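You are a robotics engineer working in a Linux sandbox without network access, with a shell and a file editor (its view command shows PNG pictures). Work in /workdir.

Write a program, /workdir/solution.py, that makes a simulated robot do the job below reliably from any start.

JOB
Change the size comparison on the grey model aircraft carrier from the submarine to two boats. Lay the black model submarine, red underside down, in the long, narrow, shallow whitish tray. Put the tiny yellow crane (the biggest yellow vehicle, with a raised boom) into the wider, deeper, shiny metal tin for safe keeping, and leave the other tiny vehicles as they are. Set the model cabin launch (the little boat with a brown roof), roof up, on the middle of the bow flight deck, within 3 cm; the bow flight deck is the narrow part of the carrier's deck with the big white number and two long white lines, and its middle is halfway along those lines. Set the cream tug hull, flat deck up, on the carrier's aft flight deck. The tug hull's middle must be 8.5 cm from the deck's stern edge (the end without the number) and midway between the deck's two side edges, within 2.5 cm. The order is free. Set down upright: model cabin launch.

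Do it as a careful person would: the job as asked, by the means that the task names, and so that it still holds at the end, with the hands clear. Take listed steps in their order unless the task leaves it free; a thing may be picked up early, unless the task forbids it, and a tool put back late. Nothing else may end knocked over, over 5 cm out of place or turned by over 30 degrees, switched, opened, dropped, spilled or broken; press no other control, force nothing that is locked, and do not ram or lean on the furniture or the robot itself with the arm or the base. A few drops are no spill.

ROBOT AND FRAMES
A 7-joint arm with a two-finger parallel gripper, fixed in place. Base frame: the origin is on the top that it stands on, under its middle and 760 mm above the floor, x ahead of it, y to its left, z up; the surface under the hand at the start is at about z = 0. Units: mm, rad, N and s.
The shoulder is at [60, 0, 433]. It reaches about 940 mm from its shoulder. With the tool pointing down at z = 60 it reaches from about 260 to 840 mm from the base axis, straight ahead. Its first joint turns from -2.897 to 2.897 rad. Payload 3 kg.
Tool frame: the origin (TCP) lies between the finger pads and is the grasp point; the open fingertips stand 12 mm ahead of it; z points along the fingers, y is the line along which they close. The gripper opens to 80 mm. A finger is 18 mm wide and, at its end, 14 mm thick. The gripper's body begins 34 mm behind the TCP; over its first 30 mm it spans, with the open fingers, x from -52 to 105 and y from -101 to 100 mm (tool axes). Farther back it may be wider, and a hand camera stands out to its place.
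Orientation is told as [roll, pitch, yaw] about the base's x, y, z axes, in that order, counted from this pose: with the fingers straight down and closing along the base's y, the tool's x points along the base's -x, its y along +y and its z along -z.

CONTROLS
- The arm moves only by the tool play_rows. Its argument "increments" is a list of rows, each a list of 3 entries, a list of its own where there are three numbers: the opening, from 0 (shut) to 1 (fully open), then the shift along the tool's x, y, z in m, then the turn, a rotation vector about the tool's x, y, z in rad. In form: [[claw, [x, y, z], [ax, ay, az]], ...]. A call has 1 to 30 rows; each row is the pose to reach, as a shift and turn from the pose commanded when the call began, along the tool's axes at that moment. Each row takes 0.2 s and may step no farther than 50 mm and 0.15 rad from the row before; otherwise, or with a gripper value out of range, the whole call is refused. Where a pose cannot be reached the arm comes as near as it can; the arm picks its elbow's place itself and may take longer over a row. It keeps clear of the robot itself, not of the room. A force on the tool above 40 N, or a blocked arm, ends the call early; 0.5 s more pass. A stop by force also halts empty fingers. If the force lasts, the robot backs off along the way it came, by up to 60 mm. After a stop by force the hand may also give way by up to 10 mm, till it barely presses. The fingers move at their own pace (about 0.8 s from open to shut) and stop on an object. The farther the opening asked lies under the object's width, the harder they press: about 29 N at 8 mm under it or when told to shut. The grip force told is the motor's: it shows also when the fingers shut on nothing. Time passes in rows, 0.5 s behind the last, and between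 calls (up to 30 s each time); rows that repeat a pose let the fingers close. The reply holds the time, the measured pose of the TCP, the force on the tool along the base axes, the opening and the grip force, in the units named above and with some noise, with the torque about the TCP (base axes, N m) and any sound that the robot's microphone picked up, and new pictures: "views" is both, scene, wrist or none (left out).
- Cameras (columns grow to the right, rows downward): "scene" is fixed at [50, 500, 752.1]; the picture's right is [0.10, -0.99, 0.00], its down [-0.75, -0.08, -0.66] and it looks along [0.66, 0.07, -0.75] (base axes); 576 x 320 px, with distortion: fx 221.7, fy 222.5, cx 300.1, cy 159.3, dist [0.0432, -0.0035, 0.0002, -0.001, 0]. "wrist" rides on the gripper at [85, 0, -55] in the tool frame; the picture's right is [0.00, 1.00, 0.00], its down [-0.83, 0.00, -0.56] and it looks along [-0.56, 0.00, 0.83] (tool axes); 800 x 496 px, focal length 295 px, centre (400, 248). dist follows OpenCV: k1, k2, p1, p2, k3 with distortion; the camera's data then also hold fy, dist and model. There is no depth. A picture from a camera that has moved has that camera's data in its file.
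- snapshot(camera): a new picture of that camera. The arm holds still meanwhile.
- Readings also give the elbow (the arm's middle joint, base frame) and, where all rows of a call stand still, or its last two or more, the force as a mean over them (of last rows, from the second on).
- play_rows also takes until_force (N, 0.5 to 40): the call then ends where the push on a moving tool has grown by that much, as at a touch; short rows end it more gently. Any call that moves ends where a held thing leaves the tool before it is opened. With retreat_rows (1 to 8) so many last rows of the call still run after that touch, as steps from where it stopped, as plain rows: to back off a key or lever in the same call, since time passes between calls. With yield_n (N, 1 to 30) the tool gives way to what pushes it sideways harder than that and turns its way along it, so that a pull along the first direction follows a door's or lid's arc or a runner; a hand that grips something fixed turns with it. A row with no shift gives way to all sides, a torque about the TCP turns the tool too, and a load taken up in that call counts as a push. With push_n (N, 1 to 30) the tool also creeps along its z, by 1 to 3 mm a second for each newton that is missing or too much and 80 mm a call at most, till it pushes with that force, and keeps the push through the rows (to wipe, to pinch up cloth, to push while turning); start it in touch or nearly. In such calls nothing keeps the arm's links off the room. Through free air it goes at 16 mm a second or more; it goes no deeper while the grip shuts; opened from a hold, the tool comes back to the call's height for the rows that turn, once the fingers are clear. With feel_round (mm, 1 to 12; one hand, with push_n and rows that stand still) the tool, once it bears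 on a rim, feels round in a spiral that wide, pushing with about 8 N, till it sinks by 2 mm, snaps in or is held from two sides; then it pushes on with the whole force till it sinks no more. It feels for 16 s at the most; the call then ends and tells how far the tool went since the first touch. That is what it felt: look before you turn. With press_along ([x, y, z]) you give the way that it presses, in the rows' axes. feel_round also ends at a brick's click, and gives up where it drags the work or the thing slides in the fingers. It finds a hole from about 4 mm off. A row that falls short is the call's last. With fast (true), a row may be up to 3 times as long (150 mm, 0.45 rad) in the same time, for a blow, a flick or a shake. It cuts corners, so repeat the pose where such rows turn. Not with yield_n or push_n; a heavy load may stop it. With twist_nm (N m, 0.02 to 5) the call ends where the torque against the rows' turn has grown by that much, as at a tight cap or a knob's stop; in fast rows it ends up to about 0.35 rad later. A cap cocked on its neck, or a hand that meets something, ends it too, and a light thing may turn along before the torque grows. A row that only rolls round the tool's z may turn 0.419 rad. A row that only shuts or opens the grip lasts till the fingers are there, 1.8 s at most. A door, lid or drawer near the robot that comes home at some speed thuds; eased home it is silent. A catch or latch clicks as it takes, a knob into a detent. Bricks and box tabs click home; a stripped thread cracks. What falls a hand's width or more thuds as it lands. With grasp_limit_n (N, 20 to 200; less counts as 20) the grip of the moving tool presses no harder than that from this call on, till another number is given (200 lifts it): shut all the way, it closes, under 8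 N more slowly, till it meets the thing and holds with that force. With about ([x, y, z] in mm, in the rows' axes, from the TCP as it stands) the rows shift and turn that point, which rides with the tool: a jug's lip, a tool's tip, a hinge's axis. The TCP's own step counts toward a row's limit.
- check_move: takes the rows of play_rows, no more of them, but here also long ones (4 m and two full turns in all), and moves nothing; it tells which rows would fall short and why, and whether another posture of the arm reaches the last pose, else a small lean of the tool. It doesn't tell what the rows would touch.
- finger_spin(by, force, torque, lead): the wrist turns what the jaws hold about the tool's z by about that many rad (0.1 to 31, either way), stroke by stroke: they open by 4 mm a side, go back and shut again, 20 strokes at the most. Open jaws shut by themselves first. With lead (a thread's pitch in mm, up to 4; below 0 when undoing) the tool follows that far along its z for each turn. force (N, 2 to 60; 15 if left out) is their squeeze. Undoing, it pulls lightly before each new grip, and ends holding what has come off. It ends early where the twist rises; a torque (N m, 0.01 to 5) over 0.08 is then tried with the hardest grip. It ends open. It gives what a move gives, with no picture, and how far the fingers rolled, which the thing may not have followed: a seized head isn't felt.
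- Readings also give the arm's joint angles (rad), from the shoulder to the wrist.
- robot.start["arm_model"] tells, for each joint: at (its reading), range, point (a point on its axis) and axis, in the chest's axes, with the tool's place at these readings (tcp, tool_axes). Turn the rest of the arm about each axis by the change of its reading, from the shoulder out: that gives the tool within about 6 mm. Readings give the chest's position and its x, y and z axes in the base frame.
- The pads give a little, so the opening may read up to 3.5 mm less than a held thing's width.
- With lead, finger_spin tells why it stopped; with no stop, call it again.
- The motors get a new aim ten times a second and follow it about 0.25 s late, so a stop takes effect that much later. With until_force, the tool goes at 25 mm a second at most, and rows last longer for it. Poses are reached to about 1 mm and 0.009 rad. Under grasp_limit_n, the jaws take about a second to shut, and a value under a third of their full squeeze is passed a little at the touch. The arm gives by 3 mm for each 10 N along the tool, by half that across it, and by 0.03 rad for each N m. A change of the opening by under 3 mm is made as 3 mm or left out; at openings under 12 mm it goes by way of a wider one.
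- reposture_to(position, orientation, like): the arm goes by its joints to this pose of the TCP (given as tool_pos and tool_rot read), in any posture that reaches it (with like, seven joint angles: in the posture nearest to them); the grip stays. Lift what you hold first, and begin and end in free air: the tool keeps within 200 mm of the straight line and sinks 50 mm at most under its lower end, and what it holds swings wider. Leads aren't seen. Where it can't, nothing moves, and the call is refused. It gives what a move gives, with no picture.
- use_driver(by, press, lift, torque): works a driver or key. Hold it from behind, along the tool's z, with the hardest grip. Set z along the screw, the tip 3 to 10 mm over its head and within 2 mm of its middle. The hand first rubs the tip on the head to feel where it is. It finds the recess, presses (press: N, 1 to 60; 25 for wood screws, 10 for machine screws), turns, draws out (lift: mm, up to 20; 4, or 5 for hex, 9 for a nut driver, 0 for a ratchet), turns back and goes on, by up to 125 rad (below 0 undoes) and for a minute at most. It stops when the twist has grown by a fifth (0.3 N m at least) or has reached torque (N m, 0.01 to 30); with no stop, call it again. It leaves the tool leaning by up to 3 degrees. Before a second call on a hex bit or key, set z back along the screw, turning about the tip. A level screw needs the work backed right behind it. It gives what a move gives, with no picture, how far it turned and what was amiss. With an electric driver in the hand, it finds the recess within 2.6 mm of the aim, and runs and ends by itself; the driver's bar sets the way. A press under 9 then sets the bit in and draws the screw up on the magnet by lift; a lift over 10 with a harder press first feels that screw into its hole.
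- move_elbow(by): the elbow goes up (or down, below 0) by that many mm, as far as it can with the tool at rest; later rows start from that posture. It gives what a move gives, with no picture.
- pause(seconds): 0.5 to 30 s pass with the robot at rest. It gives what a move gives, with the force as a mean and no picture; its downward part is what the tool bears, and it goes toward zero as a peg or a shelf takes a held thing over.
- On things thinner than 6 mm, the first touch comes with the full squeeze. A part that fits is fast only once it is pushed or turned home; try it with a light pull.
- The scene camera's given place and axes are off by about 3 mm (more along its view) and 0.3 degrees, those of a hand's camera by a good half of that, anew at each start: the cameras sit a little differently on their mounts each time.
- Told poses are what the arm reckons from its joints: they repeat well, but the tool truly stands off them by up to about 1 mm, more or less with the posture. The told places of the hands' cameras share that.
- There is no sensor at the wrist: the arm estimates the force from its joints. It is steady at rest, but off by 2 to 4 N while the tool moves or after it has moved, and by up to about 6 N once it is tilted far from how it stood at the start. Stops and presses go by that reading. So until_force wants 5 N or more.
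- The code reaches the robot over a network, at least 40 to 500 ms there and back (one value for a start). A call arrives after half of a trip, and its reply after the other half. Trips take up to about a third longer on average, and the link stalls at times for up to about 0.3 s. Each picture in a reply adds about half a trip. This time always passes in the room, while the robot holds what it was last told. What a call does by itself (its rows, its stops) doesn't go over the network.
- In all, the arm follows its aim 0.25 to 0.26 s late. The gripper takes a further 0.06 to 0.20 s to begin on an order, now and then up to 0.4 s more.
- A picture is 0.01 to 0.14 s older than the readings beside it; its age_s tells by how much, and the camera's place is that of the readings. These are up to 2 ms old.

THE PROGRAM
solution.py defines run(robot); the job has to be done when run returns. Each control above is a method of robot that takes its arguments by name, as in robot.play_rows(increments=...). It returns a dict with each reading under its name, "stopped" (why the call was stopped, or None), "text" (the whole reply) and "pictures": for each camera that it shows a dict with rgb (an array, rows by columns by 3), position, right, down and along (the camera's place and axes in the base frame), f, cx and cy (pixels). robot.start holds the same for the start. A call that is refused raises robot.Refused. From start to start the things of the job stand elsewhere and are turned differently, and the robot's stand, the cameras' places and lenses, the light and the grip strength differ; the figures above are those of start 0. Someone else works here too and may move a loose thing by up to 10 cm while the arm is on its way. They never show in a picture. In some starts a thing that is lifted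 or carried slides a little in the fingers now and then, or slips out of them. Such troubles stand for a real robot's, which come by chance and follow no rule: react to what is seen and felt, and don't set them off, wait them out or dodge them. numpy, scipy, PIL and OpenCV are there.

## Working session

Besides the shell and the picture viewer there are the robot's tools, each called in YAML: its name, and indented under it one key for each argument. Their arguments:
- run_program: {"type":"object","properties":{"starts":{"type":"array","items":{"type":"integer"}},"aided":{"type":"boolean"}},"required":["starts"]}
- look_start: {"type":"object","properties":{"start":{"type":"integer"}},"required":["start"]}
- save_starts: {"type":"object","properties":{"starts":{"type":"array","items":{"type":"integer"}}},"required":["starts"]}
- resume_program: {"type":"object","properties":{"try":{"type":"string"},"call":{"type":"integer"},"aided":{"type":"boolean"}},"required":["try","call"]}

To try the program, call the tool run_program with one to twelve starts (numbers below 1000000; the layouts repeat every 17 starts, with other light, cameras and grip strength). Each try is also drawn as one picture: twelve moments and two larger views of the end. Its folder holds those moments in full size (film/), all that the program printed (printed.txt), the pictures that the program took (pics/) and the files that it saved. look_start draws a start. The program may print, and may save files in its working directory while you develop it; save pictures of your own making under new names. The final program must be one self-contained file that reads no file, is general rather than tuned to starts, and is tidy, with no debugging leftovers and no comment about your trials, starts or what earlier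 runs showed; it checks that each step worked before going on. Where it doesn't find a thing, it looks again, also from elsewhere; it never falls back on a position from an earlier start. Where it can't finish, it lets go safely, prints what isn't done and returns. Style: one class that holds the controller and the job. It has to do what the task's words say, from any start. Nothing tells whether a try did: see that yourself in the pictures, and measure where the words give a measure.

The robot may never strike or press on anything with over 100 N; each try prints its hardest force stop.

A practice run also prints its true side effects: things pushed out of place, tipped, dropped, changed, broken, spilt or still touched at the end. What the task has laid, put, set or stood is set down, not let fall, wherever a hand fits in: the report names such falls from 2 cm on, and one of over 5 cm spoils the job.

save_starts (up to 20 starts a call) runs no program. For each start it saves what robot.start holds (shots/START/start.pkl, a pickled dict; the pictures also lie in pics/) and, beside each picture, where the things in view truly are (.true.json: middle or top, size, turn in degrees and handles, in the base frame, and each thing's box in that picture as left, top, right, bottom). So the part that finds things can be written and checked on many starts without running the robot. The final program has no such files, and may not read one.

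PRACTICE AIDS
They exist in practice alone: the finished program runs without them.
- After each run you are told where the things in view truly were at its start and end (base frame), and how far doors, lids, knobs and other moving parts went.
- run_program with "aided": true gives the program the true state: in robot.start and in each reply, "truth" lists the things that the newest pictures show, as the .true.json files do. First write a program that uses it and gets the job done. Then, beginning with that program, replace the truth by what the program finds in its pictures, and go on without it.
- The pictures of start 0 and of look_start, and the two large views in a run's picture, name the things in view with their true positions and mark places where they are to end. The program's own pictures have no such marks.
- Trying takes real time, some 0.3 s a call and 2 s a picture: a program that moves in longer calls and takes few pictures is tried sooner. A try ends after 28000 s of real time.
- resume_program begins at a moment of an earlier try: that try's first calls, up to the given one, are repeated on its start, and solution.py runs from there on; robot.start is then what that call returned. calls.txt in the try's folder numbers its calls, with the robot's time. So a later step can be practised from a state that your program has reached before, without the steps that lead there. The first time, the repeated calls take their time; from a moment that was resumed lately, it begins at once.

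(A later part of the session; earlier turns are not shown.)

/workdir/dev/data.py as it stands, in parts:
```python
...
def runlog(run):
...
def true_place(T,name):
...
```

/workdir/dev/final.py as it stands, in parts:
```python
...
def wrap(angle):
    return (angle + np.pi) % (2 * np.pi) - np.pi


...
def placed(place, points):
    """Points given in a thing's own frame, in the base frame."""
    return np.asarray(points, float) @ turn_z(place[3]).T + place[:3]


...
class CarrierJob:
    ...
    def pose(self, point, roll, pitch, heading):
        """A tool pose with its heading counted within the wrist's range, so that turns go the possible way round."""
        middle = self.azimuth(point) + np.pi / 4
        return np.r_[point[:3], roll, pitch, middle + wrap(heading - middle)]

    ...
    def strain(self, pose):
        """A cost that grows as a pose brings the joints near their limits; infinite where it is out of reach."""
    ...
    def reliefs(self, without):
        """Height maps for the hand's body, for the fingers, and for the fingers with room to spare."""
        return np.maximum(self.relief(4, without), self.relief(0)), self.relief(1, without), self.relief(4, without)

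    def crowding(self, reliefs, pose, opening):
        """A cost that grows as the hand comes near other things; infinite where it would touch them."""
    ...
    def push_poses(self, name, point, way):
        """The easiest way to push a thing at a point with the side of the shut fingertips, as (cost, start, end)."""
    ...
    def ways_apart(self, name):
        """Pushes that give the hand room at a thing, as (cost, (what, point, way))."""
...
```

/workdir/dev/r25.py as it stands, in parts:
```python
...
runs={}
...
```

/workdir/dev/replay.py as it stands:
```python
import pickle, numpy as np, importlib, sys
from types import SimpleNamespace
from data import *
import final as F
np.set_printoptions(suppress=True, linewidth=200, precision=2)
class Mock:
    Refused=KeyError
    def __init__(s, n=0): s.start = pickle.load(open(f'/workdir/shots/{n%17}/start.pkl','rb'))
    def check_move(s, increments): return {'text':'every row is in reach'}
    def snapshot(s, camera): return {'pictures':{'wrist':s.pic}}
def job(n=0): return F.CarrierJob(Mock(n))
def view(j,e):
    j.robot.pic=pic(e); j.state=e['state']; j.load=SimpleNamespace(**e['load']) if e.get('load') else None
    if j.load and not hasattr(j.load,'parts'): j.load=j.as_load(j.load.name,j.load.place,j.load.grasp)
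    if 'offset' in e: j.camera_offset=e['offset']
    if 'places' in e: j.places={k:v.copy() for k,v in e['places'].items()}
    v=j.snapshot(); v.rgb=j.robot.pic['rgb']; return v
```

```bash
cd /workdir/dev; cat > r26.py <<'E'
from replay import *
from itertools import product
import r25
def setup(n,xy,turn=0.0):
    L=runlog(r25.runs[n]); j=job(n); j.overview=[view(j,e) for e in L[:4]]; view(j,L[5]); T=L[4]['truth']
    base={k:true_place(T,k) for k in('carrier','tray','tin','tug','launch','crane')}; base['stand']=np.zeros(4)
    for k in('tray','tin','tug','launch'): base[k][2]=0
    C=base['carrier']; j.vehicles=[np.r_[F.placed(C,[x,y,0]),C[3]] for x,y in((33.5,-3),(39.5,14),(67.5,10))]
    j.places=base; j.places['crane']=np.r_[F.placed(C,[*xy,0]),base['crane'][3]+turn]; return j,C
if __name__=='__main__':
  for n,xy in[(0,(-83,-11)),(1,(-52,-24)),(3,(-19,-62)),(13,(59,-15))]:
    j,C=setup(n,xy); rel=j.reliefs(['crane']); print(n,xy,'crane heading',np.degrees(F.wrap(j.places['crane'][3]-C[3])))
    print('  ways',[(round(np.degrees(F.wrap(np.arctan2(p[2][1],p[2][0])-C[3]))),round(np.linalg.norm(p[2])),j.push_poses(*p)[0]) for c,p in j.ways_apart('crane')])
    ok=[]
    for h,pt in product(range(0,360,15),(0,-15,15,-25,25,-35,35,45)):
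        p=j.pose(j.places['crane'][:3]+[0,0,15+6*abs(np.radians(pt))],0,np.radians(pt),C[3]+np.radians(h))
        if j.crowding(rel,p,0)<np.inf and j.strain(p)<np.inf: ok.append((h,pt))
    print('  shut fingers fit at it:',ok)
E
OMP_NUM_THREADS=1 python r26.py
```

```text
0 (-83, -11) crane heading 27.0
  ways [(27, 40, np.float64(inf)), (27, 50, np.float64(inf)), (27, 60, np.float64(inf)), (27, 70, np.float64(inf)), (27, 80, np.float64(inf)), (27, 90, np.float64(inf)), (27, 100, np.float64(inf)), (27, 110, np.float64(inf)), (57, 40, np.float64(inf)), (57, 50, np.float64(inf)), (147, 90, np.float64(inf)), (147, 100, np.float64(inf)), (177, 50, np.float64(inf)), (177, 60, np.float64(inf)), (177, 70, np.float64(inf)), (177, 80, np.float64(inf)), (177, 90, np.float64(inf)), (177, 100, np.float64(inf)), (177, 110, np.float64(inf)), (-153, 50, np.float64(inf)), (-153, 60, np.float64(inf)), (-153, 70, np.float64(inf)), (-3, 70, np.float64(inf)), (-3, 80, np.float64(inf)), (-3, 90, np.float64(inf)), (-3, 100, np.float64(inf))]
  shut fingers fit at it: [(60, 35), (60, 45), (75, 25), (90, 45), (135, 45), (150, 35)]
1 (-52, -24) crane heading 27.0
  ways [(27, 40, np.float64(inf)), (27, 50, np.float64(inf)), (27, 60, np.float64(inf)), (27, 70, np.float64(inf)), (57, 30, np.float64(inf)), (57, 40, np.float64(inf)), (57, 50, np.float64(inf)), (57, 60, np.float64(inf)), (57, 70, np.float64(inf)), (87, 30, np.float64(inf)), (87, 40, np.float64(inf)), (87, 50, np.float64(inf)), (177, 80, np.float64(inf)), (177, 90, np.float64(inf)), (177, 100, np.float64(inf)), (177, 110, np.float64(inf)), (-33, 60, np.float64(inf)), (-33, 70, np.float64(inf)), (-33, 80, np.float64(inf)), (-33, 90, np.float64(inf)), (-3, 50, np.float64(inf)), (-3, 60, np.float64(inf)), (-3, 70, np.float64(inf)), (-3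, 80, np.float64(inf))]
  shut fingers fit at it: []
3 (-19, -62) crane heading 27.0
  ways [(27, 50, np.float64(inf)), (57, 30, np.float64(inf)), (57, 40, np.float64(inf)), (57, 50, np.float64(inf)), (57, 60, np.float64(inf)), (87, 50, np.float64(inf)), (87, 60, np.float64(inf)), (87, 70, np.float64(inf)), (87, 80, np.float64(inf)), (87, 90, np.float64(inf))]
  shut fingers fit at it: []
13 (59, -15) crane heading 27.0
  ways [(27, 50, np.float64(inf)), (-153, 40, np.float64(inf)), (-153, 50, np.float64(inf)), (-153, 60, np.float64(inf)), (-153, 70, np.float64(inf)), (-123, 30, np.float64(inf)), (-123, 40, np.float64(inf)), (-123, 50, np.float64(inf)), (-123, 60, np.float64(inf)), (-93, 20, np.float64(inf)), (-93, 30, np.float64(inf)), (-93, 40, np.float64(inf)), (-93, 50, np.float64(inf)), (-63, 20, np.float64(inf)), (-63, 30, np.float64(inf)), (-63, 40, np.float64(inf)), (-63, 50, np.float64(inf)), (-63, 60, np.float64(inf)), (-33, 20, np.float64(inf)), (-33, 30, np.float64(inf)), (-33, 40, np.float64(inf)), (-33, 50, np.float64(inf)), (-3, 40, np.float64(inf)), (-3, 50, np.float64(inf)), (-3, 60, np.float64(inf)), (-3, 70, np.float64(inf)), (-3, 80, np.float64(inf)), (-3, 90, np.float64(inf)), (-3, 100, np.float64(inf)), (-3, 110, np.float64(inf))]
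  shut fingers fit at it: [(0, 0), (0, 35), (90, 45), (135, 0), (150, 0), (150, 15), (150, 25), (165, 0), (165, 15), (180, 0), (180, 15), (180, 25), (180, 35), (195, 25), (195, 35), (315, 0), (330, 0), (330, -15), (330, 15), (330, -25), (345, 0), (345, -15), (345, -25)]
```

```bash
cd /workdir/dev; ls; wc -l final.py; cat final.py
```

```text
aided.py
base.py
cal.py
cat2.py
data.py
ends.py
eyes.py
final.py
final_v1.py
final_v2.py
final_v3.py
final_v4.py
final_v5.py
kin.py
last.py
mc.py
mk.sh
ov1.py
ov2.py
ov3.py
plantest.py
plantest_mock.py
pt2.py
r1.py
r10.py
r11.py
r12.py
r13.py
r14.py
r15.py
r16.py
r17.py
r18.py
r19.py
r2.py
r20.py
r21.py
r22.py
r23.py
r24.py
r25.py
r26.py
r3.py
r4.py
r5.py
r6.py
r7.py
r8.py
r9.py
replay.py
s2.sh
seq.py
show.py
summ.py
t1.py
t2.py
t3.py
t4.py
t5.py
t6.py
util.py
v1.py
wrap.py
x_drop.py
x_grip.py
x_near.py
x_neg.py
x_res.py
x_rim.py
x_shove.py
x_unw.py
xg.sh
z.py
1236 final.py
"""Changes the size comparison on a model aircraft carrier.

The submarine goes into the tray, the crane into the tin, the launch onto the bow deck and the tug hull onto the aft
deck. All things are found in the wrist camera's pictures, by models of their outlines and colours.

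Units are mm, rad and N. A thing's place is [x, y, z of its underside, heading]; the carrier's z is that of its deck.
A tool pose is [x, y, z, roll, pitch, heading].
"""
from collections import namedtuple
from itertools import product
from types import SimpleNamespace

import cv2
import numpy as np
from numpy.linalg import norm
from scipy.ndimage import maximum_filter
from scipy.spatial.transform import Rotation


def wrap(angle):
    return (angle + np.pi) % (2 * np.pi) - np.pi


def turn_z(angle):
    c, s = np.cos(angle), np.sin(angle)
    return np.array([[c, -s, 0], [s, c, 0], [0, 0, 1.0]])


def placed(place, points):
    """Points given in a thing's own frame, in the base frame."""
    return np.asarray(points, float) @ turn_z(place[3]).T + place[:3]


def within(place, point):
    """A point of the base frame, in a thing's own frame."""
    return (point[:3] - place[:3]) @ turn_z(place[3])


def attitude(pose):
    """The tool's axes, as columns."""
    return Rotation.from_euler('xyz', pose[3:]).as_matrix() * [-1, 1, -1]


def box(x0, x1, y0, y1, z0, z1):
    return np.array([[x, y, z] for x in (x0, x1) for y in (y0, y1) for z in (z0, z1)], float)


def skin(boxes, step):
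    """Points all over the faces of boxes."""
    points = []
    for b in boxes:
        ticks = [np.linspace(lo, hi, int(np.ceil((hi - lo) / step)) + 1) for lo, hi in zip(b[0::2], b[1::2])]
        grid = np.stack(np.meshgrid(*ticks), -1).reshape(-1, 3)
        points.append(grid[((grid == b[0::2]) | (grid == b[1::2])).any(1)])
    return np.vstack(points)


def rim(half_length, half_width, radius, z):
    corner = np.array([[half_length - radius * (1 - np.cos(a)), half_width - radius * (1 - np.sin(a)), z]
                       for a in np.radians([0, 30, 60, 90])])
    return np.vstack([corner * [sx, sy, 1] for sx in (1, -1) for sy in (1, -1)])


def open_box(x, y, top):
    """The floor and four walls of a tray or a tin, as solids."""
    return [(-x, x, -y, y, FLOOR_Z), (-x, x, -y, WALL - y, top), (-x, x, y - WALL, y, top),
            (-x, WALL - x, -y, y, top), (x - WALL, x, -y, y, top)]


def stripe(x0, y0, x1, y1, width):
    side = np.array([y0 - y1, x1 - x0, 0]) / np.hypot(x1 - x0, y1 - y0) * width / 2
    return np.array([end + sign * side for end in ([x0, y0, 0], [x1, y1, 0]) for sign in (1, -1)])


TARGETS = {'submarine': 'tray', 'crane': 'tin', 'launch': 'carrier', 'tug': 'carrier'}
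UP = np.array([0, 0, 1.0, 0, 0, 0])

# The hand, in tool axes.
HAND = skin([(-21, 21, -101, 101, -60, -34), (-32, 32, -104, 104, -100, -60), (-53, -20, -17, 17, -78, -41),
             (68, 107, -15, 15, -80, -40), (30, 85, -7, 7, -105, -60), (-50, 50, -50, 50, -250, -100)], 6)
FINGER = skin([(-9, 9, 0, 14, -8, 12), (-10, 10, 4, 20, -20, -8), (-11, 11, 4, 27, -34, -20)], 3)
FINGER_SHADES = [box(-9, 10, -1, 16, -8, 13), np.vstack([box(-9, 10, 8, 17, -7, -6), box(-11, 12, 3, 29, -40, -22)])]
FINGER_SEAMS = [np.linspace((9, 49.45, 10), (9, 49.7, -4), 14), np.linspace((7, 48, -5.7), (-7, 48, -5.7), 14)]
FINGERTIP = 12.0
CAMERA_AT = np.array([85.0, 0.0, -55.0])
CAMERA_AXES = np.array([[0.0, 1.0, 0.0], [-0.827, 0.0, -0.562], [-0.562, 0.0, 0.827]])
CAMERA_PLUMB = 0.597  # the tool's pitch at which the camera looks straight down

# The things, each in its own frame with x toward the bow.
DECK_Z, FLOOR_Z, CLUTTER_Z = 82.0, 4.0, 32.0  # flight deck; inside of tray and tin; odds and ends on the bench
WALL = 4.0  # of tray and tin
DECK = np.float32([(x, y, 0) for x, y in [
    (-279, 30), (-276, -28), (-250, -36), (-240, -43), (-200, -52), (-157, -54), (-155, -77), (103, -85), (148, -49),
    (285, -37), (285, -5), (267, -1), (120, 18), (106, 60), (58, 62), (18, 52), (-208, 52), (-213, 35), (-243, 30)]])
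DECK_LINES = [(102, 5.4, 229, 3.3, 3.8), (104, -41, 245, -30.1, 3.8), (-253, -12.2, -125, -13, 3.2),
              (-125, -13, 104, 28.9, 3.4), (-242, -18.7, -125, -21.7, 3.2), (-125, -21.3, 107, 23.5, 3.4),
              (-268, 0, -126, 1.3, 3), (-126, 1.3, 100, 46, 3), (-118, 21, 55, 49.4, 3.2),
              (-122, 26.6, -50, 38.3, 3.2), (-98, 48, -45, 44.3, 3), (-277.5, 30, -275, -27, 3)]
DECK_PATCHES = np.array([(-124, -31), (-143, 32)])  # yellow paint, not vehicles
DECK_GOALS = {'launch': np.array([173.0, -16.0, 0]),  # halfway along the two bow lines
              'tug': np.array([-276.0 + 85, -1.0, 0])}  # 85 mm from the stern edge, midway between the sides
HULL_RADIUS = 8.8
HULL_SECTIONS = [(-68, 1), (-59, 3.2), (-49, 6), (-41, 7.8), (-32, 8.8), (55, 8.8), (63, 7.5), (70, 4.8), (75, 0.5)]
HULL = np.array([[[x, r * np.cos(a), HULL_RADIUS + r * np.sin(a)] for x, r in HULL_SECTIONS]
                 for a in np.radians(np.arange(0, 361, 15))])  # lengthwise lines: over the back, then under the keel
TUG_EDGE = np.array([[x, side * y, z] for side in (1, -1) for x, y, z in [
    (-51, 5, 14), (-46, 9, 14), (-40, 13.5, 14), (-32, 16.8, 14), (-22, 18, 14), (20, 18, 14), (30, 16.8, 15),
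    (40, 12.3, 17), (47, 6, 19), (50.5, 0, 20),
    (-50, 5, 0), (-45, 9.5, 0), (-38, 13, 0), (-22, 16, 0), (20, 16, 0), (35, 10, 0), (44, 1, 0)]])

# Room that things take up: boxes as (x from, x to, y from, y to, top).
SOLIDS = {
    'stand': [(-240, 143, -135, 222, 100)],
    'carrier': [(-275, 305, -122, 95, -54), (-296, 326, -96, 68, -54), (112, 200, 52, 78, -42),  # plinth and label
                (-283, -205, -60, 44, 0), (-215, 122, -88, 66, 0), (110, 289, -72, 32, 0), (-110, 62, 60, 90, 0),
                (-94, -49, -68, -37, 38), (-94, -54, -60, -38, 52), (-100, -37, -55, -49, 56),  # island and masts
                (-84, -50, -55, -49, 72), (-74, -61, -57, -47, 88), (-70, -64, -70, -34, 80),
                (116, 128, -82, -71, 35), (-196, -184, -54, -43, 17)],
    'vehicle': [(-5, 14, -5, 5, 13)],
    'submarine': [(-75, 75, -9, 9, 18), (-64, -55, -12, 12, 22), (30, 49, -4, 4, 34)],
    'crane': [(-9, 10, -4, 4, 21)],
    'launch': [(-31, 31, -10, 10, 12), (-12, 12, -8, 8, 22), (-7, 7, -2, 2, 31)],
    'tug': [(-50, 50, -18, 18, 20)],
    'tray': open_box(90, 28, 14),
    'tin': open_box(65, 45, 28),
}

# Tints are weights of the logarithms of red, green and blue.
TINTS = {'bright': (1 / 3, 1 / 3, 1 / 3), 'dark': (0, -0.5, -0.5), 'blue': (-1, 0, 1), 'brown': (1, -1, 0),
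         'red': (1, -1.5, 0.5), 'yellow': (0.3, 0.7, -1)}
OUTLINES = {
    'deck': [('blue', DECK)],
    'carrier': [('bright', stripe(*line)) for line in DECK_LINES],
    'tray': [('bright', rim(90, 28, 7, 14))],
    'tin': [('dark', rim(64, 44, 9, 28))],
    'tug': [('bright', TUG_EDGE)],
    'launch': [('brown', box(-12, 12, -7.5, 7.5, 22, 22))],
    'submarine': [('dark', np.vstack(HULL)), ('red', box(-63, -56, -12, 12, HULL_RADIUS, HULL_RADIUS))],
}
PAINT = {
    'submarine': [('dark', np.vstack(HULL[:13])), ('red', np.vstack(HULL[12:])),
                  ('red', box(-62, -57, 4, 11, 8.3, 9.3)), ('red', box(-62, -57, -11, -4, 8.3, 9.3)),
                  ('dark', box(30, 43, -1.8, 1.8, 17.6, 25)), ('bright', box(30.5, 41, -0.8, 0.8, 25, 34))],
    'crane': [('yellow', box(-7, 7, -3, 3, 1, 5)), ('yellow', box(-9.5, -3, -2.4, 2.4, 4, 9)),
              ('yellow', box(1, 6, -2, 2, 5, 13)),
              ('yellow', np.vstack([box(3.5, 7, -1.6, 1.6, 13, 13), box(7.5, 9.5, -1.4, 1.4, 20, 20)]))],
}

# How to look for a thing: from how far, with what grain of the search, and the least scores that count as
# having found it anew and as having seen it again where it was.
Sight = namedtuple('Sight', 'distance grain found seen')
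SIGHTS = {'carrier': Sight(300, 7, 0.6, 0.6), 'tray': Sight(240, 2, 0.6, 0.55), 'tin': Sight(240, 2, 0.59, 0.55),
          'submarine': Sight(210, 2, 0.37, 0.3), 'crane': Sight(190, 0.7, 0.62, 0.36),
          'launch': Sight(220, 1.8, 0.66, 0.45), 'tug': Sight(230, 2.5, 0.66, 0.48)}
WORTH_A_LOOK = 0.6  # from this share of the latter score on, a place is looked at more closely

# Guesses to start a fit from, as (along, across, turn): for a thing seen before, and more for one sought anew.
SIDEWAYS, BOTH_WAYS = [(0, 0, 0), (0, 4, 0), (0, -4, 0)], [(0, 0, 0), (0, 0, np.pi)]
NUDGES = {'carrier': SIDEWAYS, 'tray': SIDEWAYS, 'tin': SIDEWAYS + [(4, 0, 0), (-4, 0, 0)],
          'submarine': [(0, 0, 0)], 'crane': BOTH_WAYS, 'launch': [(0, 0, 0)], 'tug': BOTH_WAYS}
WIDER_NUDGES = {
    'carrier': [(0, side, turn) for side in (-8, -3, 3, 8) for turn in (-0.02, 0, 0.02)],
    'submarine': [(0, 60 * turn, turn) for turn in (-0.16, -0.1, -0.05, 0.05, 0.1, 0.16)] + [
        (along, side, flip) for along, side in ((-12, 0), (12, 0), (0, -5), (0, 5), (0, -10), (0, 10))
        for flip in (0, np.pi)],
    'crane': [(0, 0, turn) for turn in np.radians([60, 120, 240, 300])],
}

# Ways to take a thing: where along it, turned by how much, the fingertips' height, the opening, and how unwelcome.
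Grip = namedtuple('Grip', 'along turn tip opening cost')
GRIPS = {
    'submarine': [Grip(along, 0, tip, opening, cost + extra)
                  for tip, opening, extra in ((4.5, 34, 0), (4.5, 26, 14), (7.5, 34, 36))
                  for along, cost in ((6, 0), (-16, 6), (18, 6), (-26, 16), (-36, 30))],
    'crane': [Grip(-1, turn, tip, 19 * abs(np.sin(turn)) + 7 * abs(np.cos(turn)) + slack,
                   4 * abs(turn) + 18 * abs(np.sin(2 * turn)) + extra)
              for turn in np.radians([0, -15, 15, -30, 30])  # squeezed end to end, it would jam or shoot out
              for tip, slack, extra in ((2.5, 16, 0), (2.5, 7, 14), (8, 7, 40))],
    'launch': [Grip(0, 0, 2.5, 36, 0), Grip(0, 0, 2.5, 29, 8), Grip(-10, 0, 2.5, 29, 16), Grip(10, 0, 2.5, 29, 16),
               Grip(0, np.pi / 2, 15.5, 34, 60)],
    'tug': [Grip(along, 0, 2.5, opening, cost + extra) for opening, extra in ((54, 0), (45, 10))
            for along, cost in ((0, 0), (-14, 6), (12, 6), (-26, 30), (24, 30))],
}
WIDTHS = {'submarine': (13, 21), 'crane': (2, 23), 'launch': (14, 26), 'tug': (30, 39)}
ASKEW, ON_ITS_SIDE = np.radians([12, 58])  # the submarine's roll: to put right in the tray; to put right before
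FINGER_ROOM = 24.0  # what a finger needs beside a thing
PITCHES = np.radians([0, 10, -10, 18, -18, 25, -25, 30, 35, 40, 45, 50])


class CarrierJob:
    """Controls the arm and does the job. RuntimeError tells of a step to try anew, LookupError of a thing not found."""

    def __init__(self, robot):
        self.robot = robot
        self.state = robot.start
        model, chest = robot.start['arm_model'], np.array(robot.start['chest position'])
        self.joints_at, self.joint_range = np.array(model['at']), np.array(model['range'])
        self.joint_points, self.joint_axes = np.array(model['point']) + chest, np.array(model['axis'])
        self.tool_at = np.array(model['tcp']) + chest
        self.tool_axes = Rotation.from_matrix(np.array(model['tool_axes']).T).as_matrix()
        self.centre = self.joint_points[1, :2]
        self.opening = 80.0
        self.camera_offset = np.zeros(3)
        self.overview = []
        self.view = None
        self.places = {'stand': np.zeros(4)}
        self.vehicles = []
        self.submarine_roll = 0.0
        self.load = None
        self.blocked_grips = set()
        self.missed = set()
        self.pushed = set()
        self.staged = None

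    # ------------------------------------------------------------------------------------------ the arm's reach

    def azimuth(self, point):
        return np.arctan2(point[1] - self.centre[1], point[0] - self.centre[0])

    def pose(self, point, roll, pitch, heading):
        """A tool pose with its heading counted within the wrist's range, so that turns go the possible way round."""
        middle = self.azimuth(point) + np.pi / 4
        return np.r_[point[:3], roll, pitch, middle + wrap(heading - middle)]

    def here(self):
        return self.pose(self.state['tool_pos'], *self.state['tool_rot'])

    def forward(self, joints):
        """The tool's position and axes, and the joints' points and axes, at these joint angles."""
        turn, shift, points, axes = np.eye(3), np.zeros(3), [], []
        turns = Rotation.from_rotvec(self.joint_axes * (joints - self.joints_at)[:, None]).as_matrix()
        for point, axis, own in zip(self.joint_points, self.joint_axes, turns):
            points.append(turn @ point + shift)
            axes.append(turn @ axis)
            shift, turn = shift + turn @ (point - own @ point), turn @ own
        return turn @ self.tool_at + shift, turn @ self.tool_axes, np.array(points), np.array(axes)

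    def posture(self, pose, swivel=0.0):
        """Joint angles that reach a pose with the elbow up, or None."""
        azimuth, wanted, moving = self.azimuth(pose), attitude(pose), [0, 1, 3, 4, 5, 6]
        joints = np.array([azimuth - 0.6 * swivel, 0.6, swivel, 1.8, 0, 0.7, azimuth - pose[5]])
        for _ in range(25):
            tool, turn, points, axes = self.forward(joints)
            error = np.r_[pose[:3] - tool, 300 * Rotation.from_matrix(wanted @ turn.T).as_rotvec()]
            if norm(error) < 1:
                return joints
            slope = np.vstack([np.cross(axes, tool - points).T, 300 * axes.T])[:, moving]
            step = np.linalg.solve(slope.T @ slope + 60 * np.eye(6), slope.T @ error)
            joints[moving] += step * min(1, 0.4 / np.abs(step).max())
        return None

    def strain(self, pose):
        """A cost that grows as a pose brings the joints near their limits; infinite where it is out of reach."""
        least = np.inf
        for swivel in (0.0, 0.7, -0.7):
            joints = self.posture(pose, swivel)
            if joints is not None:
                room = np.minimum(joints - self.joint_range[:, 0], self.joint_range[:, 1] - joints)
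                room[3:5] = min(room[3] + 0.15, joints[3] - 0.72), 1.5 - abs(joints[4])
                if room.min() > 0:
                    least = min(least, 150 * np.sum(np.maximum(0.3 - room, 0) ** 1.5) + 6 * abs(swivel))
            if least < 8 or (joints is None and norm(pose[:2] - self.centre) > 600):
                break
        return least

    # ------------------------------------------------------------------------------------------ the room
< truncated lines 342-1034 >
...--------------------------------------------------------------------------- handling

    def check_room(self, name, pose):
        if self.clearance(self.relief(1, [name]), pose, HAND) < 0:
            raise RuntimeError('the hand has no room as things stand now')

    def pick(self, name, grip, flip, pitch):
        """Comes down on a thing in stages, measuring it anew at each, and takes it."""
        self.opening = grip.opening
        self.travel(self.grasp_pose(self.places[name], grip, flip, pitch) + 80 * UP)
        for height, step in ((32, 5), (0, 4), (None, None)):
            self.snapshot()
            if not self.track(name) and name not in self.missed:
                self.missed.add(name)  # if a look from above finds it unmoved, that look is trusted
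                raise RuntimeError('it does not show where it was')
            grasp = self.grasp_pose(self.places[name], grip, flip, pitch)
            self.check_room(name, grasp)
            if step and self.lower(grasp + height * UP, step) > 1.5:
                self.blocked_grips.add((name, grip))
                raise RuntimeError('something is in the way of the hand')
        self.set_opening(0.0, grasp_limit_n=24)
        if not WIDTHS[name][0] < self.state['gripper_width'] < WIDTHS[name][1]:
            self.blocked_grips.add((name, grip))
            self.set_opening(grip.opening)
            raise RuntimeError('the fingers did not get hold of it')
        grasp, place = self.here(), self.places[name]
        if name != 'crane':  # the fingers have drawn it to their middle and into line
            across = attitude(grasp)[:, 1]
            place = np.r_[place[:3] + across * ((grasp[:3] - place[:3]) @ across), grasp[5] - flip - grip.turn]
        self.load = self.as_load(name, place, grasp)
        if not self.shift(grasp + 35 * UP, 10):
            raise RuntimeError('it does not lift freely')

    def bring_over(self, target, goal):
        """Carries the load over its goal and makes sure of the target there; gives the goal as then measured."""
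        for _ in range(3):
            self.travel(self.carried(self.load.grasp, self.load.place, goal) + 50 * UP)
            if target == 'bench':
                return goal
            before = self.places[target]
            self.snapshot()
            seen = self.track(target)
            if not seen:
                self.locate(target)
            now = self.places[target]
            if target != 'carrier':  # tray and tin look the same from both ends
                now[3] = before[3] + wrap(2 * (now[3] - before[3])) / 2
            goal = np.r_[placed(now, within(before, goal)), goal[3] + now[3] - before[3]]
            if seen or norm(now[:2] - before[:2]) < 3:
                self.travel(self.carried(self.load.grasp, self.load.place, goal) + 50 * UP)
                return goal
        raise RuntimeError(f'the {target} does not stay in one place')

    def set_down(self, goal):
        """Lowers the load until it stands, which is earlier if it has slid down in the fingers, and lets go."""
        end = self.carried(self.load.grasp, self.load.place, goal) + 0.3 * UP
        self.check_room(self.load.name, end)
        self.shift(end + 22 * UP, 8)
        left = self.lower(end, 1.6)
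        for side in (1.5, -1.5, 0) if self.load.name == 'submarine' else ():  # a finger may have met the tray's rim
            if 2 < left < 7.5:
                aside = end + np.r_[side * attitude(end)[:, 1], 0, 0, 0]
                self.play([self.here() + 3 * UP] * 2 + [aside + (left + 3) * UP] * 2)
                left = self.lower(aside + (0 if side else left + 0.7) * UP, 1.6)
        if left > 15:
            raise RuntimeError('something is in the way under it')
        self.places[self.load.name] = goal
        self.release()

    def release(self):
        name, self.load = self.load.name, None
        self.blocked_grips.clear()
        width = self.state['gripper_width']
        if name == 'submarine':  # the tray leaves the fingers no room to open until they are above its rim
            self.set_opening(width + 3.1)
            self.shift(self.here() + 8 * UP, 4)
        self.set_opening(width + 12)
        self.rise(60)

    def transfer(self, name):
        """Moves a thing to its target or, where no one grip serves both ends, to a bare spot on the bench."""
        if not self.goals(name, TARGETS[name]):
            raise LookupError('its place is not free')
        ways = [(TARGETS[name], 55), ('bench', 110), (TARGETS[name], 250), ('bench', 250)]
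        if name == 'submarine' and abs(self.submarine_roll) > ON_ITS_SIDE:
            ways = ways[1::2]
        elif name == self.staged:
            ways = ways[2:]
        for target, dearest in ways:
            choice = self.plan(name, target, dearest)
            if choice:
                self.pick(name, *choice[:3])
                self.staged = None
                self.set_down(self.bring_over(target, choice[3]))
                self.staged = name if target == 'bench' else None
                return
        self.blocked_grips.clear()
        if name == 'submarine' and self.covers('tray', self.places[name]):
            self.tuck_in()
        else:
            self.make_room(name)

    def push_poses(self, name, point, way):
        """The easiest way to push a thing at a point with the side of the shut fingertips, as (cost, start, end)."""
        heading, reliefs, options = np.arctan2(way[1], way[0]), self.reliefs([name]), []
        ahead = turn_z(heading)[:, 0]
        for turn, pitch in product(np.radians(range(0, 360, 15)), (0, -0.25, 0.25, -0.4, 0.45)):
            cos, sin = abs(np.cos(turn)), abs(np.sin(turn))
            touch = point - ahead * (9 * cos + 14 * sin) + [0, 0, FINGERTIP + 6 * abs(pitch)]
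            ends = [self.pose(end, 0, pitch, heading + turn) for end in (touch - 5 * ahead, touch + way)]
            cost = 2 * max(self.crowding(reliefs, pose, 0) for pose in np.linspace(*ends, 5))
            cost += 40 * (1 + cos) * abs(pitch) + 60 * cos * sin
            options.append((cost + (sum(map(self.strain, ends)) if cost < np.inf else 0), *ends))
        return min(options, key=lambda option: option[0])

    def push(self, name, point, way):
        cost, start, end = self.push_poses(name, point, way)
        if cost == np.inf:
            raise RuntimeError(f'the hand has no room to push the {name}')
        ahead = np.r_[way[:2] / norm(way[:2]), 0, 0, 0, 0]
        self.opening = 0.0
        self.travel(start + 50 * UP)
        if self.lower(start, 4) > 2:
            raise RuntimeError('something is in the way of the hand')
        self.play(self.paced([start, start + 5 * ahead, end], 2.5), until_force=12)
        self.shift(self.here() - 4 * ahead, 4)
        self.rise(60)

    def make_room(self, name):
        """Pushes a thing that cannot be taken into the open, or else the tray or the tin a little away from it."""
        options = [(cost + self.push_poses(*push)[0], push) for cost, push in self.ways_apart(name)]
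        cost, push = min(options, key=lambda option: option[0], default=(np.inf, None))
        if cost == np.inf:
            raise LookupError('the hand finds no room to take it and set it down')
        self.push(*push)
        if push[0] != name:
            self.pushed.add(push[0])
            self.locate(push[0])

    def ways_apart(self, name):
        """Pushes that give the hand room at a thing, as (cost, (what, point, way))."""
        place, reliefs, grip = self.places[name], self.reliefs([name]), GRIPS[name][0]
        on_deck = place[2] == DECK_Z
        for holder in {'tray', 'tin'} & set(self.places) - self.pushed:
            half, off = np.array(SOLIDS[holder][0][1:4:2]), within(self.places[holder], place)[:2]
            side = np.argmax(np.abs(off) - half)
            gap, away = abs(off[side]) - half[side], -np.sign(off[side]) * np.eye(3)[side]
            if -WALL < gap < 45 and not on_deck:
                wall = placed(self.places[holder], away * (half[side] - WALL) + [0, 0, FLOOR_Z + 3])
                yield gap, (holder, wall, FINGER_ROOM * turn_z(self.places[holder][3]) @ away)
        x0, x1, y0, y1, _ = SOLIDS[name][0]
        bottom = placed(place, skin([(x0, x1, y0, y1, 0, 0)], 4))
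        for heading in np.radians(range(0, 360, 30 if name == 'crane' else 90)):
            ahead = turn_z(heading)[:, 0]
            behind, before = np.sort(box(x0, x1, y0, y1, 0, 0) @ ahead)[[0, -1]]
            for length in range(20, 111, 10):
                way, beyond = (turn_z(place[3]) @ ahead * far for far in (length, length + before + 12))
                over_edge = on_deck and self.support(place[:3] + beyond) != DECK_Z
                if over_edge or self.heights(reliefs[1], bottom + way).max() > on_deck * DECK_Z:
                    break
                grasps = [self.grasp_pose(place + np.r_[way, 0], grip, flip, pitch)
                          for flip in (0, np.pi) for pitch in np.radians([0, -25, 30])]
                cost = min(self.crowding(reliefs, grasp, grip.opening) + self.strain(grasp) for grasp in grasps)
                if cost < np.inf:
                    yield 40 + cost + length / 4, (name, placed(place, behind * ahead + [0, 0, 3]), way)

    def tuck_in(self):
        """Pushes that end of the submarine into the tray which sticks out the most."""
        tray = self.places['tray']
        ends = np.array([within(tray, end) for end in placed(self.places['submarine'], [[70, 0, 0], [-70, 0, 0]])])
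        ways = (np.clip(ends, [-72, -8, 0], [72, 8, 0]) - ends) * [1, 1, 0]
        end, way = max(zip(ends, ways), key=lambda pair: norm(pair[1]))
        extra = 6 * way / max(norm(way), 1e-6)
        self.push('submarine', placed(tray, np.r_[(end - extra)[:2], 15.5]), turn_z(tray[3]) @ (way + extra / 3))

    def roll_upright(self):
        """Takes a step toward bringing the submarine onto its keel."""
        place, roll = self.places['submarine'], abs(self.submarine_roll)
        ahead, sail = np.sign(self.submarine_roll) * turn_z(place[3])[:, 1], placed(place, [36, 0, 2 * HULL_RADIUS + 2])
        room = np.inf
        if self.covers('tray', place):
            ends = placed(place, [[50, 0, 0], [-30, 0, 0]]) - self.places['tray'][:3]
            across = turn_z(self.places['tray'][3])[:, 1]
            room = max(SOLIDS['tray'][0][3] - WALL - HULL_RADIUS - np.max(ends @ across * (across @ ahead)), 0)
        way = min(HULL_RADIUS * roll, room)
        if way > 0.7 * HULL_RADIUS * roll:
            self.stroke(placed(place, [-10, 0, 2 * HULL_RADIUS]), (2.3 * way + 2) * ahead)
        elif roll < ON_ITS_SIDE:  # against the wall it turns on the spot, with the sail as a lever
            lean, rise = 25 * np.sin(roll), 30 * (1 - np.cos(roll))
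            self.push('submarine', sail - (lean + 2) * ahead, (lean + way) * ahead + [0, 0, rise])
        else:  # the hull must come away from the wall before it can roll
            self.push('submarine', placed(place, [10, 0, 11.5]) + HULL_RADIUS * ahead, (room - 15) * ahead)

    def stroke(self, point, way):
        """Rolls the hull along under the shut fingertips, which rest on a point of its top."""
        heading, tool = np.arctan2(way[1], way[0]), point - way / 4 + [0, 0, FINGERTIP]
        start = min((self.pose(tool, 0, 0, heading + side * np.pi / 2) for side in (1, -1)), key=self.strain)
        self.opening = 0.0
        self.travel(start + 50 * UP)
        self.shift(start + 8 * UP, 5, until_force=7)
        if self.shift(start - 4 * UP, 1, until_force=5) or self.here()[2] > start[2] + 6:
            raise RuntimeError('the fingertips did not meet the hull')
        touch = self.here() - 0.8 * UP
        end = touch + np.r_[way, 0, 0, 0]
        self.play([touch, touch] + self.paced([touch, end], 2) + [end, end])
        self.shift(self.here() + 6 * UP, 2)
        self.rise(50)

    def let_go(self):
        """Puts a load back where it came from, or else down where it is, and takes the hand up and away."""
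        if self.load:
            try:
                self.set_down(self.bring_over('bench', self.load.place))
            except (RuntimeError, self.robot.Refused):
                if self.load:
                    self.expect_below(self.load.name)
                    self.shift(self.here() - UP * (self.here()[2] - FINGERTIP), 4, until_force=6)
                if self.load:
                    self.release()
        if self.clearance(self.relief(5), self.here(), self.fingers(self.opening)) < 40:
            self.rise(60)

    # ------------------------------------------------------------------------------------------ the job

    def at_goal(self, name):
        target = TARGETS[name]
        if target not in self.places:
            return False
        off = within(self.places[target], self.places[name])
        if target == 'carrier':
            return norm(off - DECK_GOALS[name]) < 17
        if target == 'tin':
            return self.covers('tin', self.places[name])
        skew = abs(np.sin(self.places[name][3] - self.places[target][3]))
        return abs(off[0]) < 15 and abs(off[1]) + 60 * skew < 19

    def settle(self, name):
        """Works on one thing until a fresh look shows it as it is to end; tells whether it came to that."""
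        target = TARGETS[name]
        for attempts_left in reversed(range(9)):
            try:
                self.locate(name)
                if not (self.at_goal(name) and self.track(target)):
                    self.locate(target)
                if self.places[name][2] < DECK_Z:
                    self.places[name][2] = self.perch(name)
                there = self.at_goal(name)
                roll = abs(self.submarine_roll) if name == 'submarine' else 0
                askew = roll > ASKEW if there else roll > ON_ITS_SIDE and name == self.staged
                if there and not askew:
                    return True
                if attempts_left:
                    self.roll_upright() if askew else self.transfer(name)
            except (RuntimeError, LookupError, self.robot.Refused) as trouble:
                print(f'{name}: {trouble}')
                self.let_go()
                if isinstance(trouble, LookupError):
                    break
        return False

    def run(self):
        undone = list(TARGETS)
        try:
            self.survey()
            for name in TARGETS:
                self.settle(name)
            undone = [name for name in TARGETS if not self.settle(name)]
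        except (RuntimeError, LookupError, self.robot.Refused) as trouble:
            print(f'Cannot go on: {trouble}')
            self.let_go()
        for name in undone:
            print(f'Not done: the {name} is not in its place at the {TARGETS[name]}.')
        if not undone:
            print('Done: submarine in the tray, crane in the tin, launch on the bow deck, tug hull on the aft deck.')


def run(robot):
    CarrierJob(robot).run()
```

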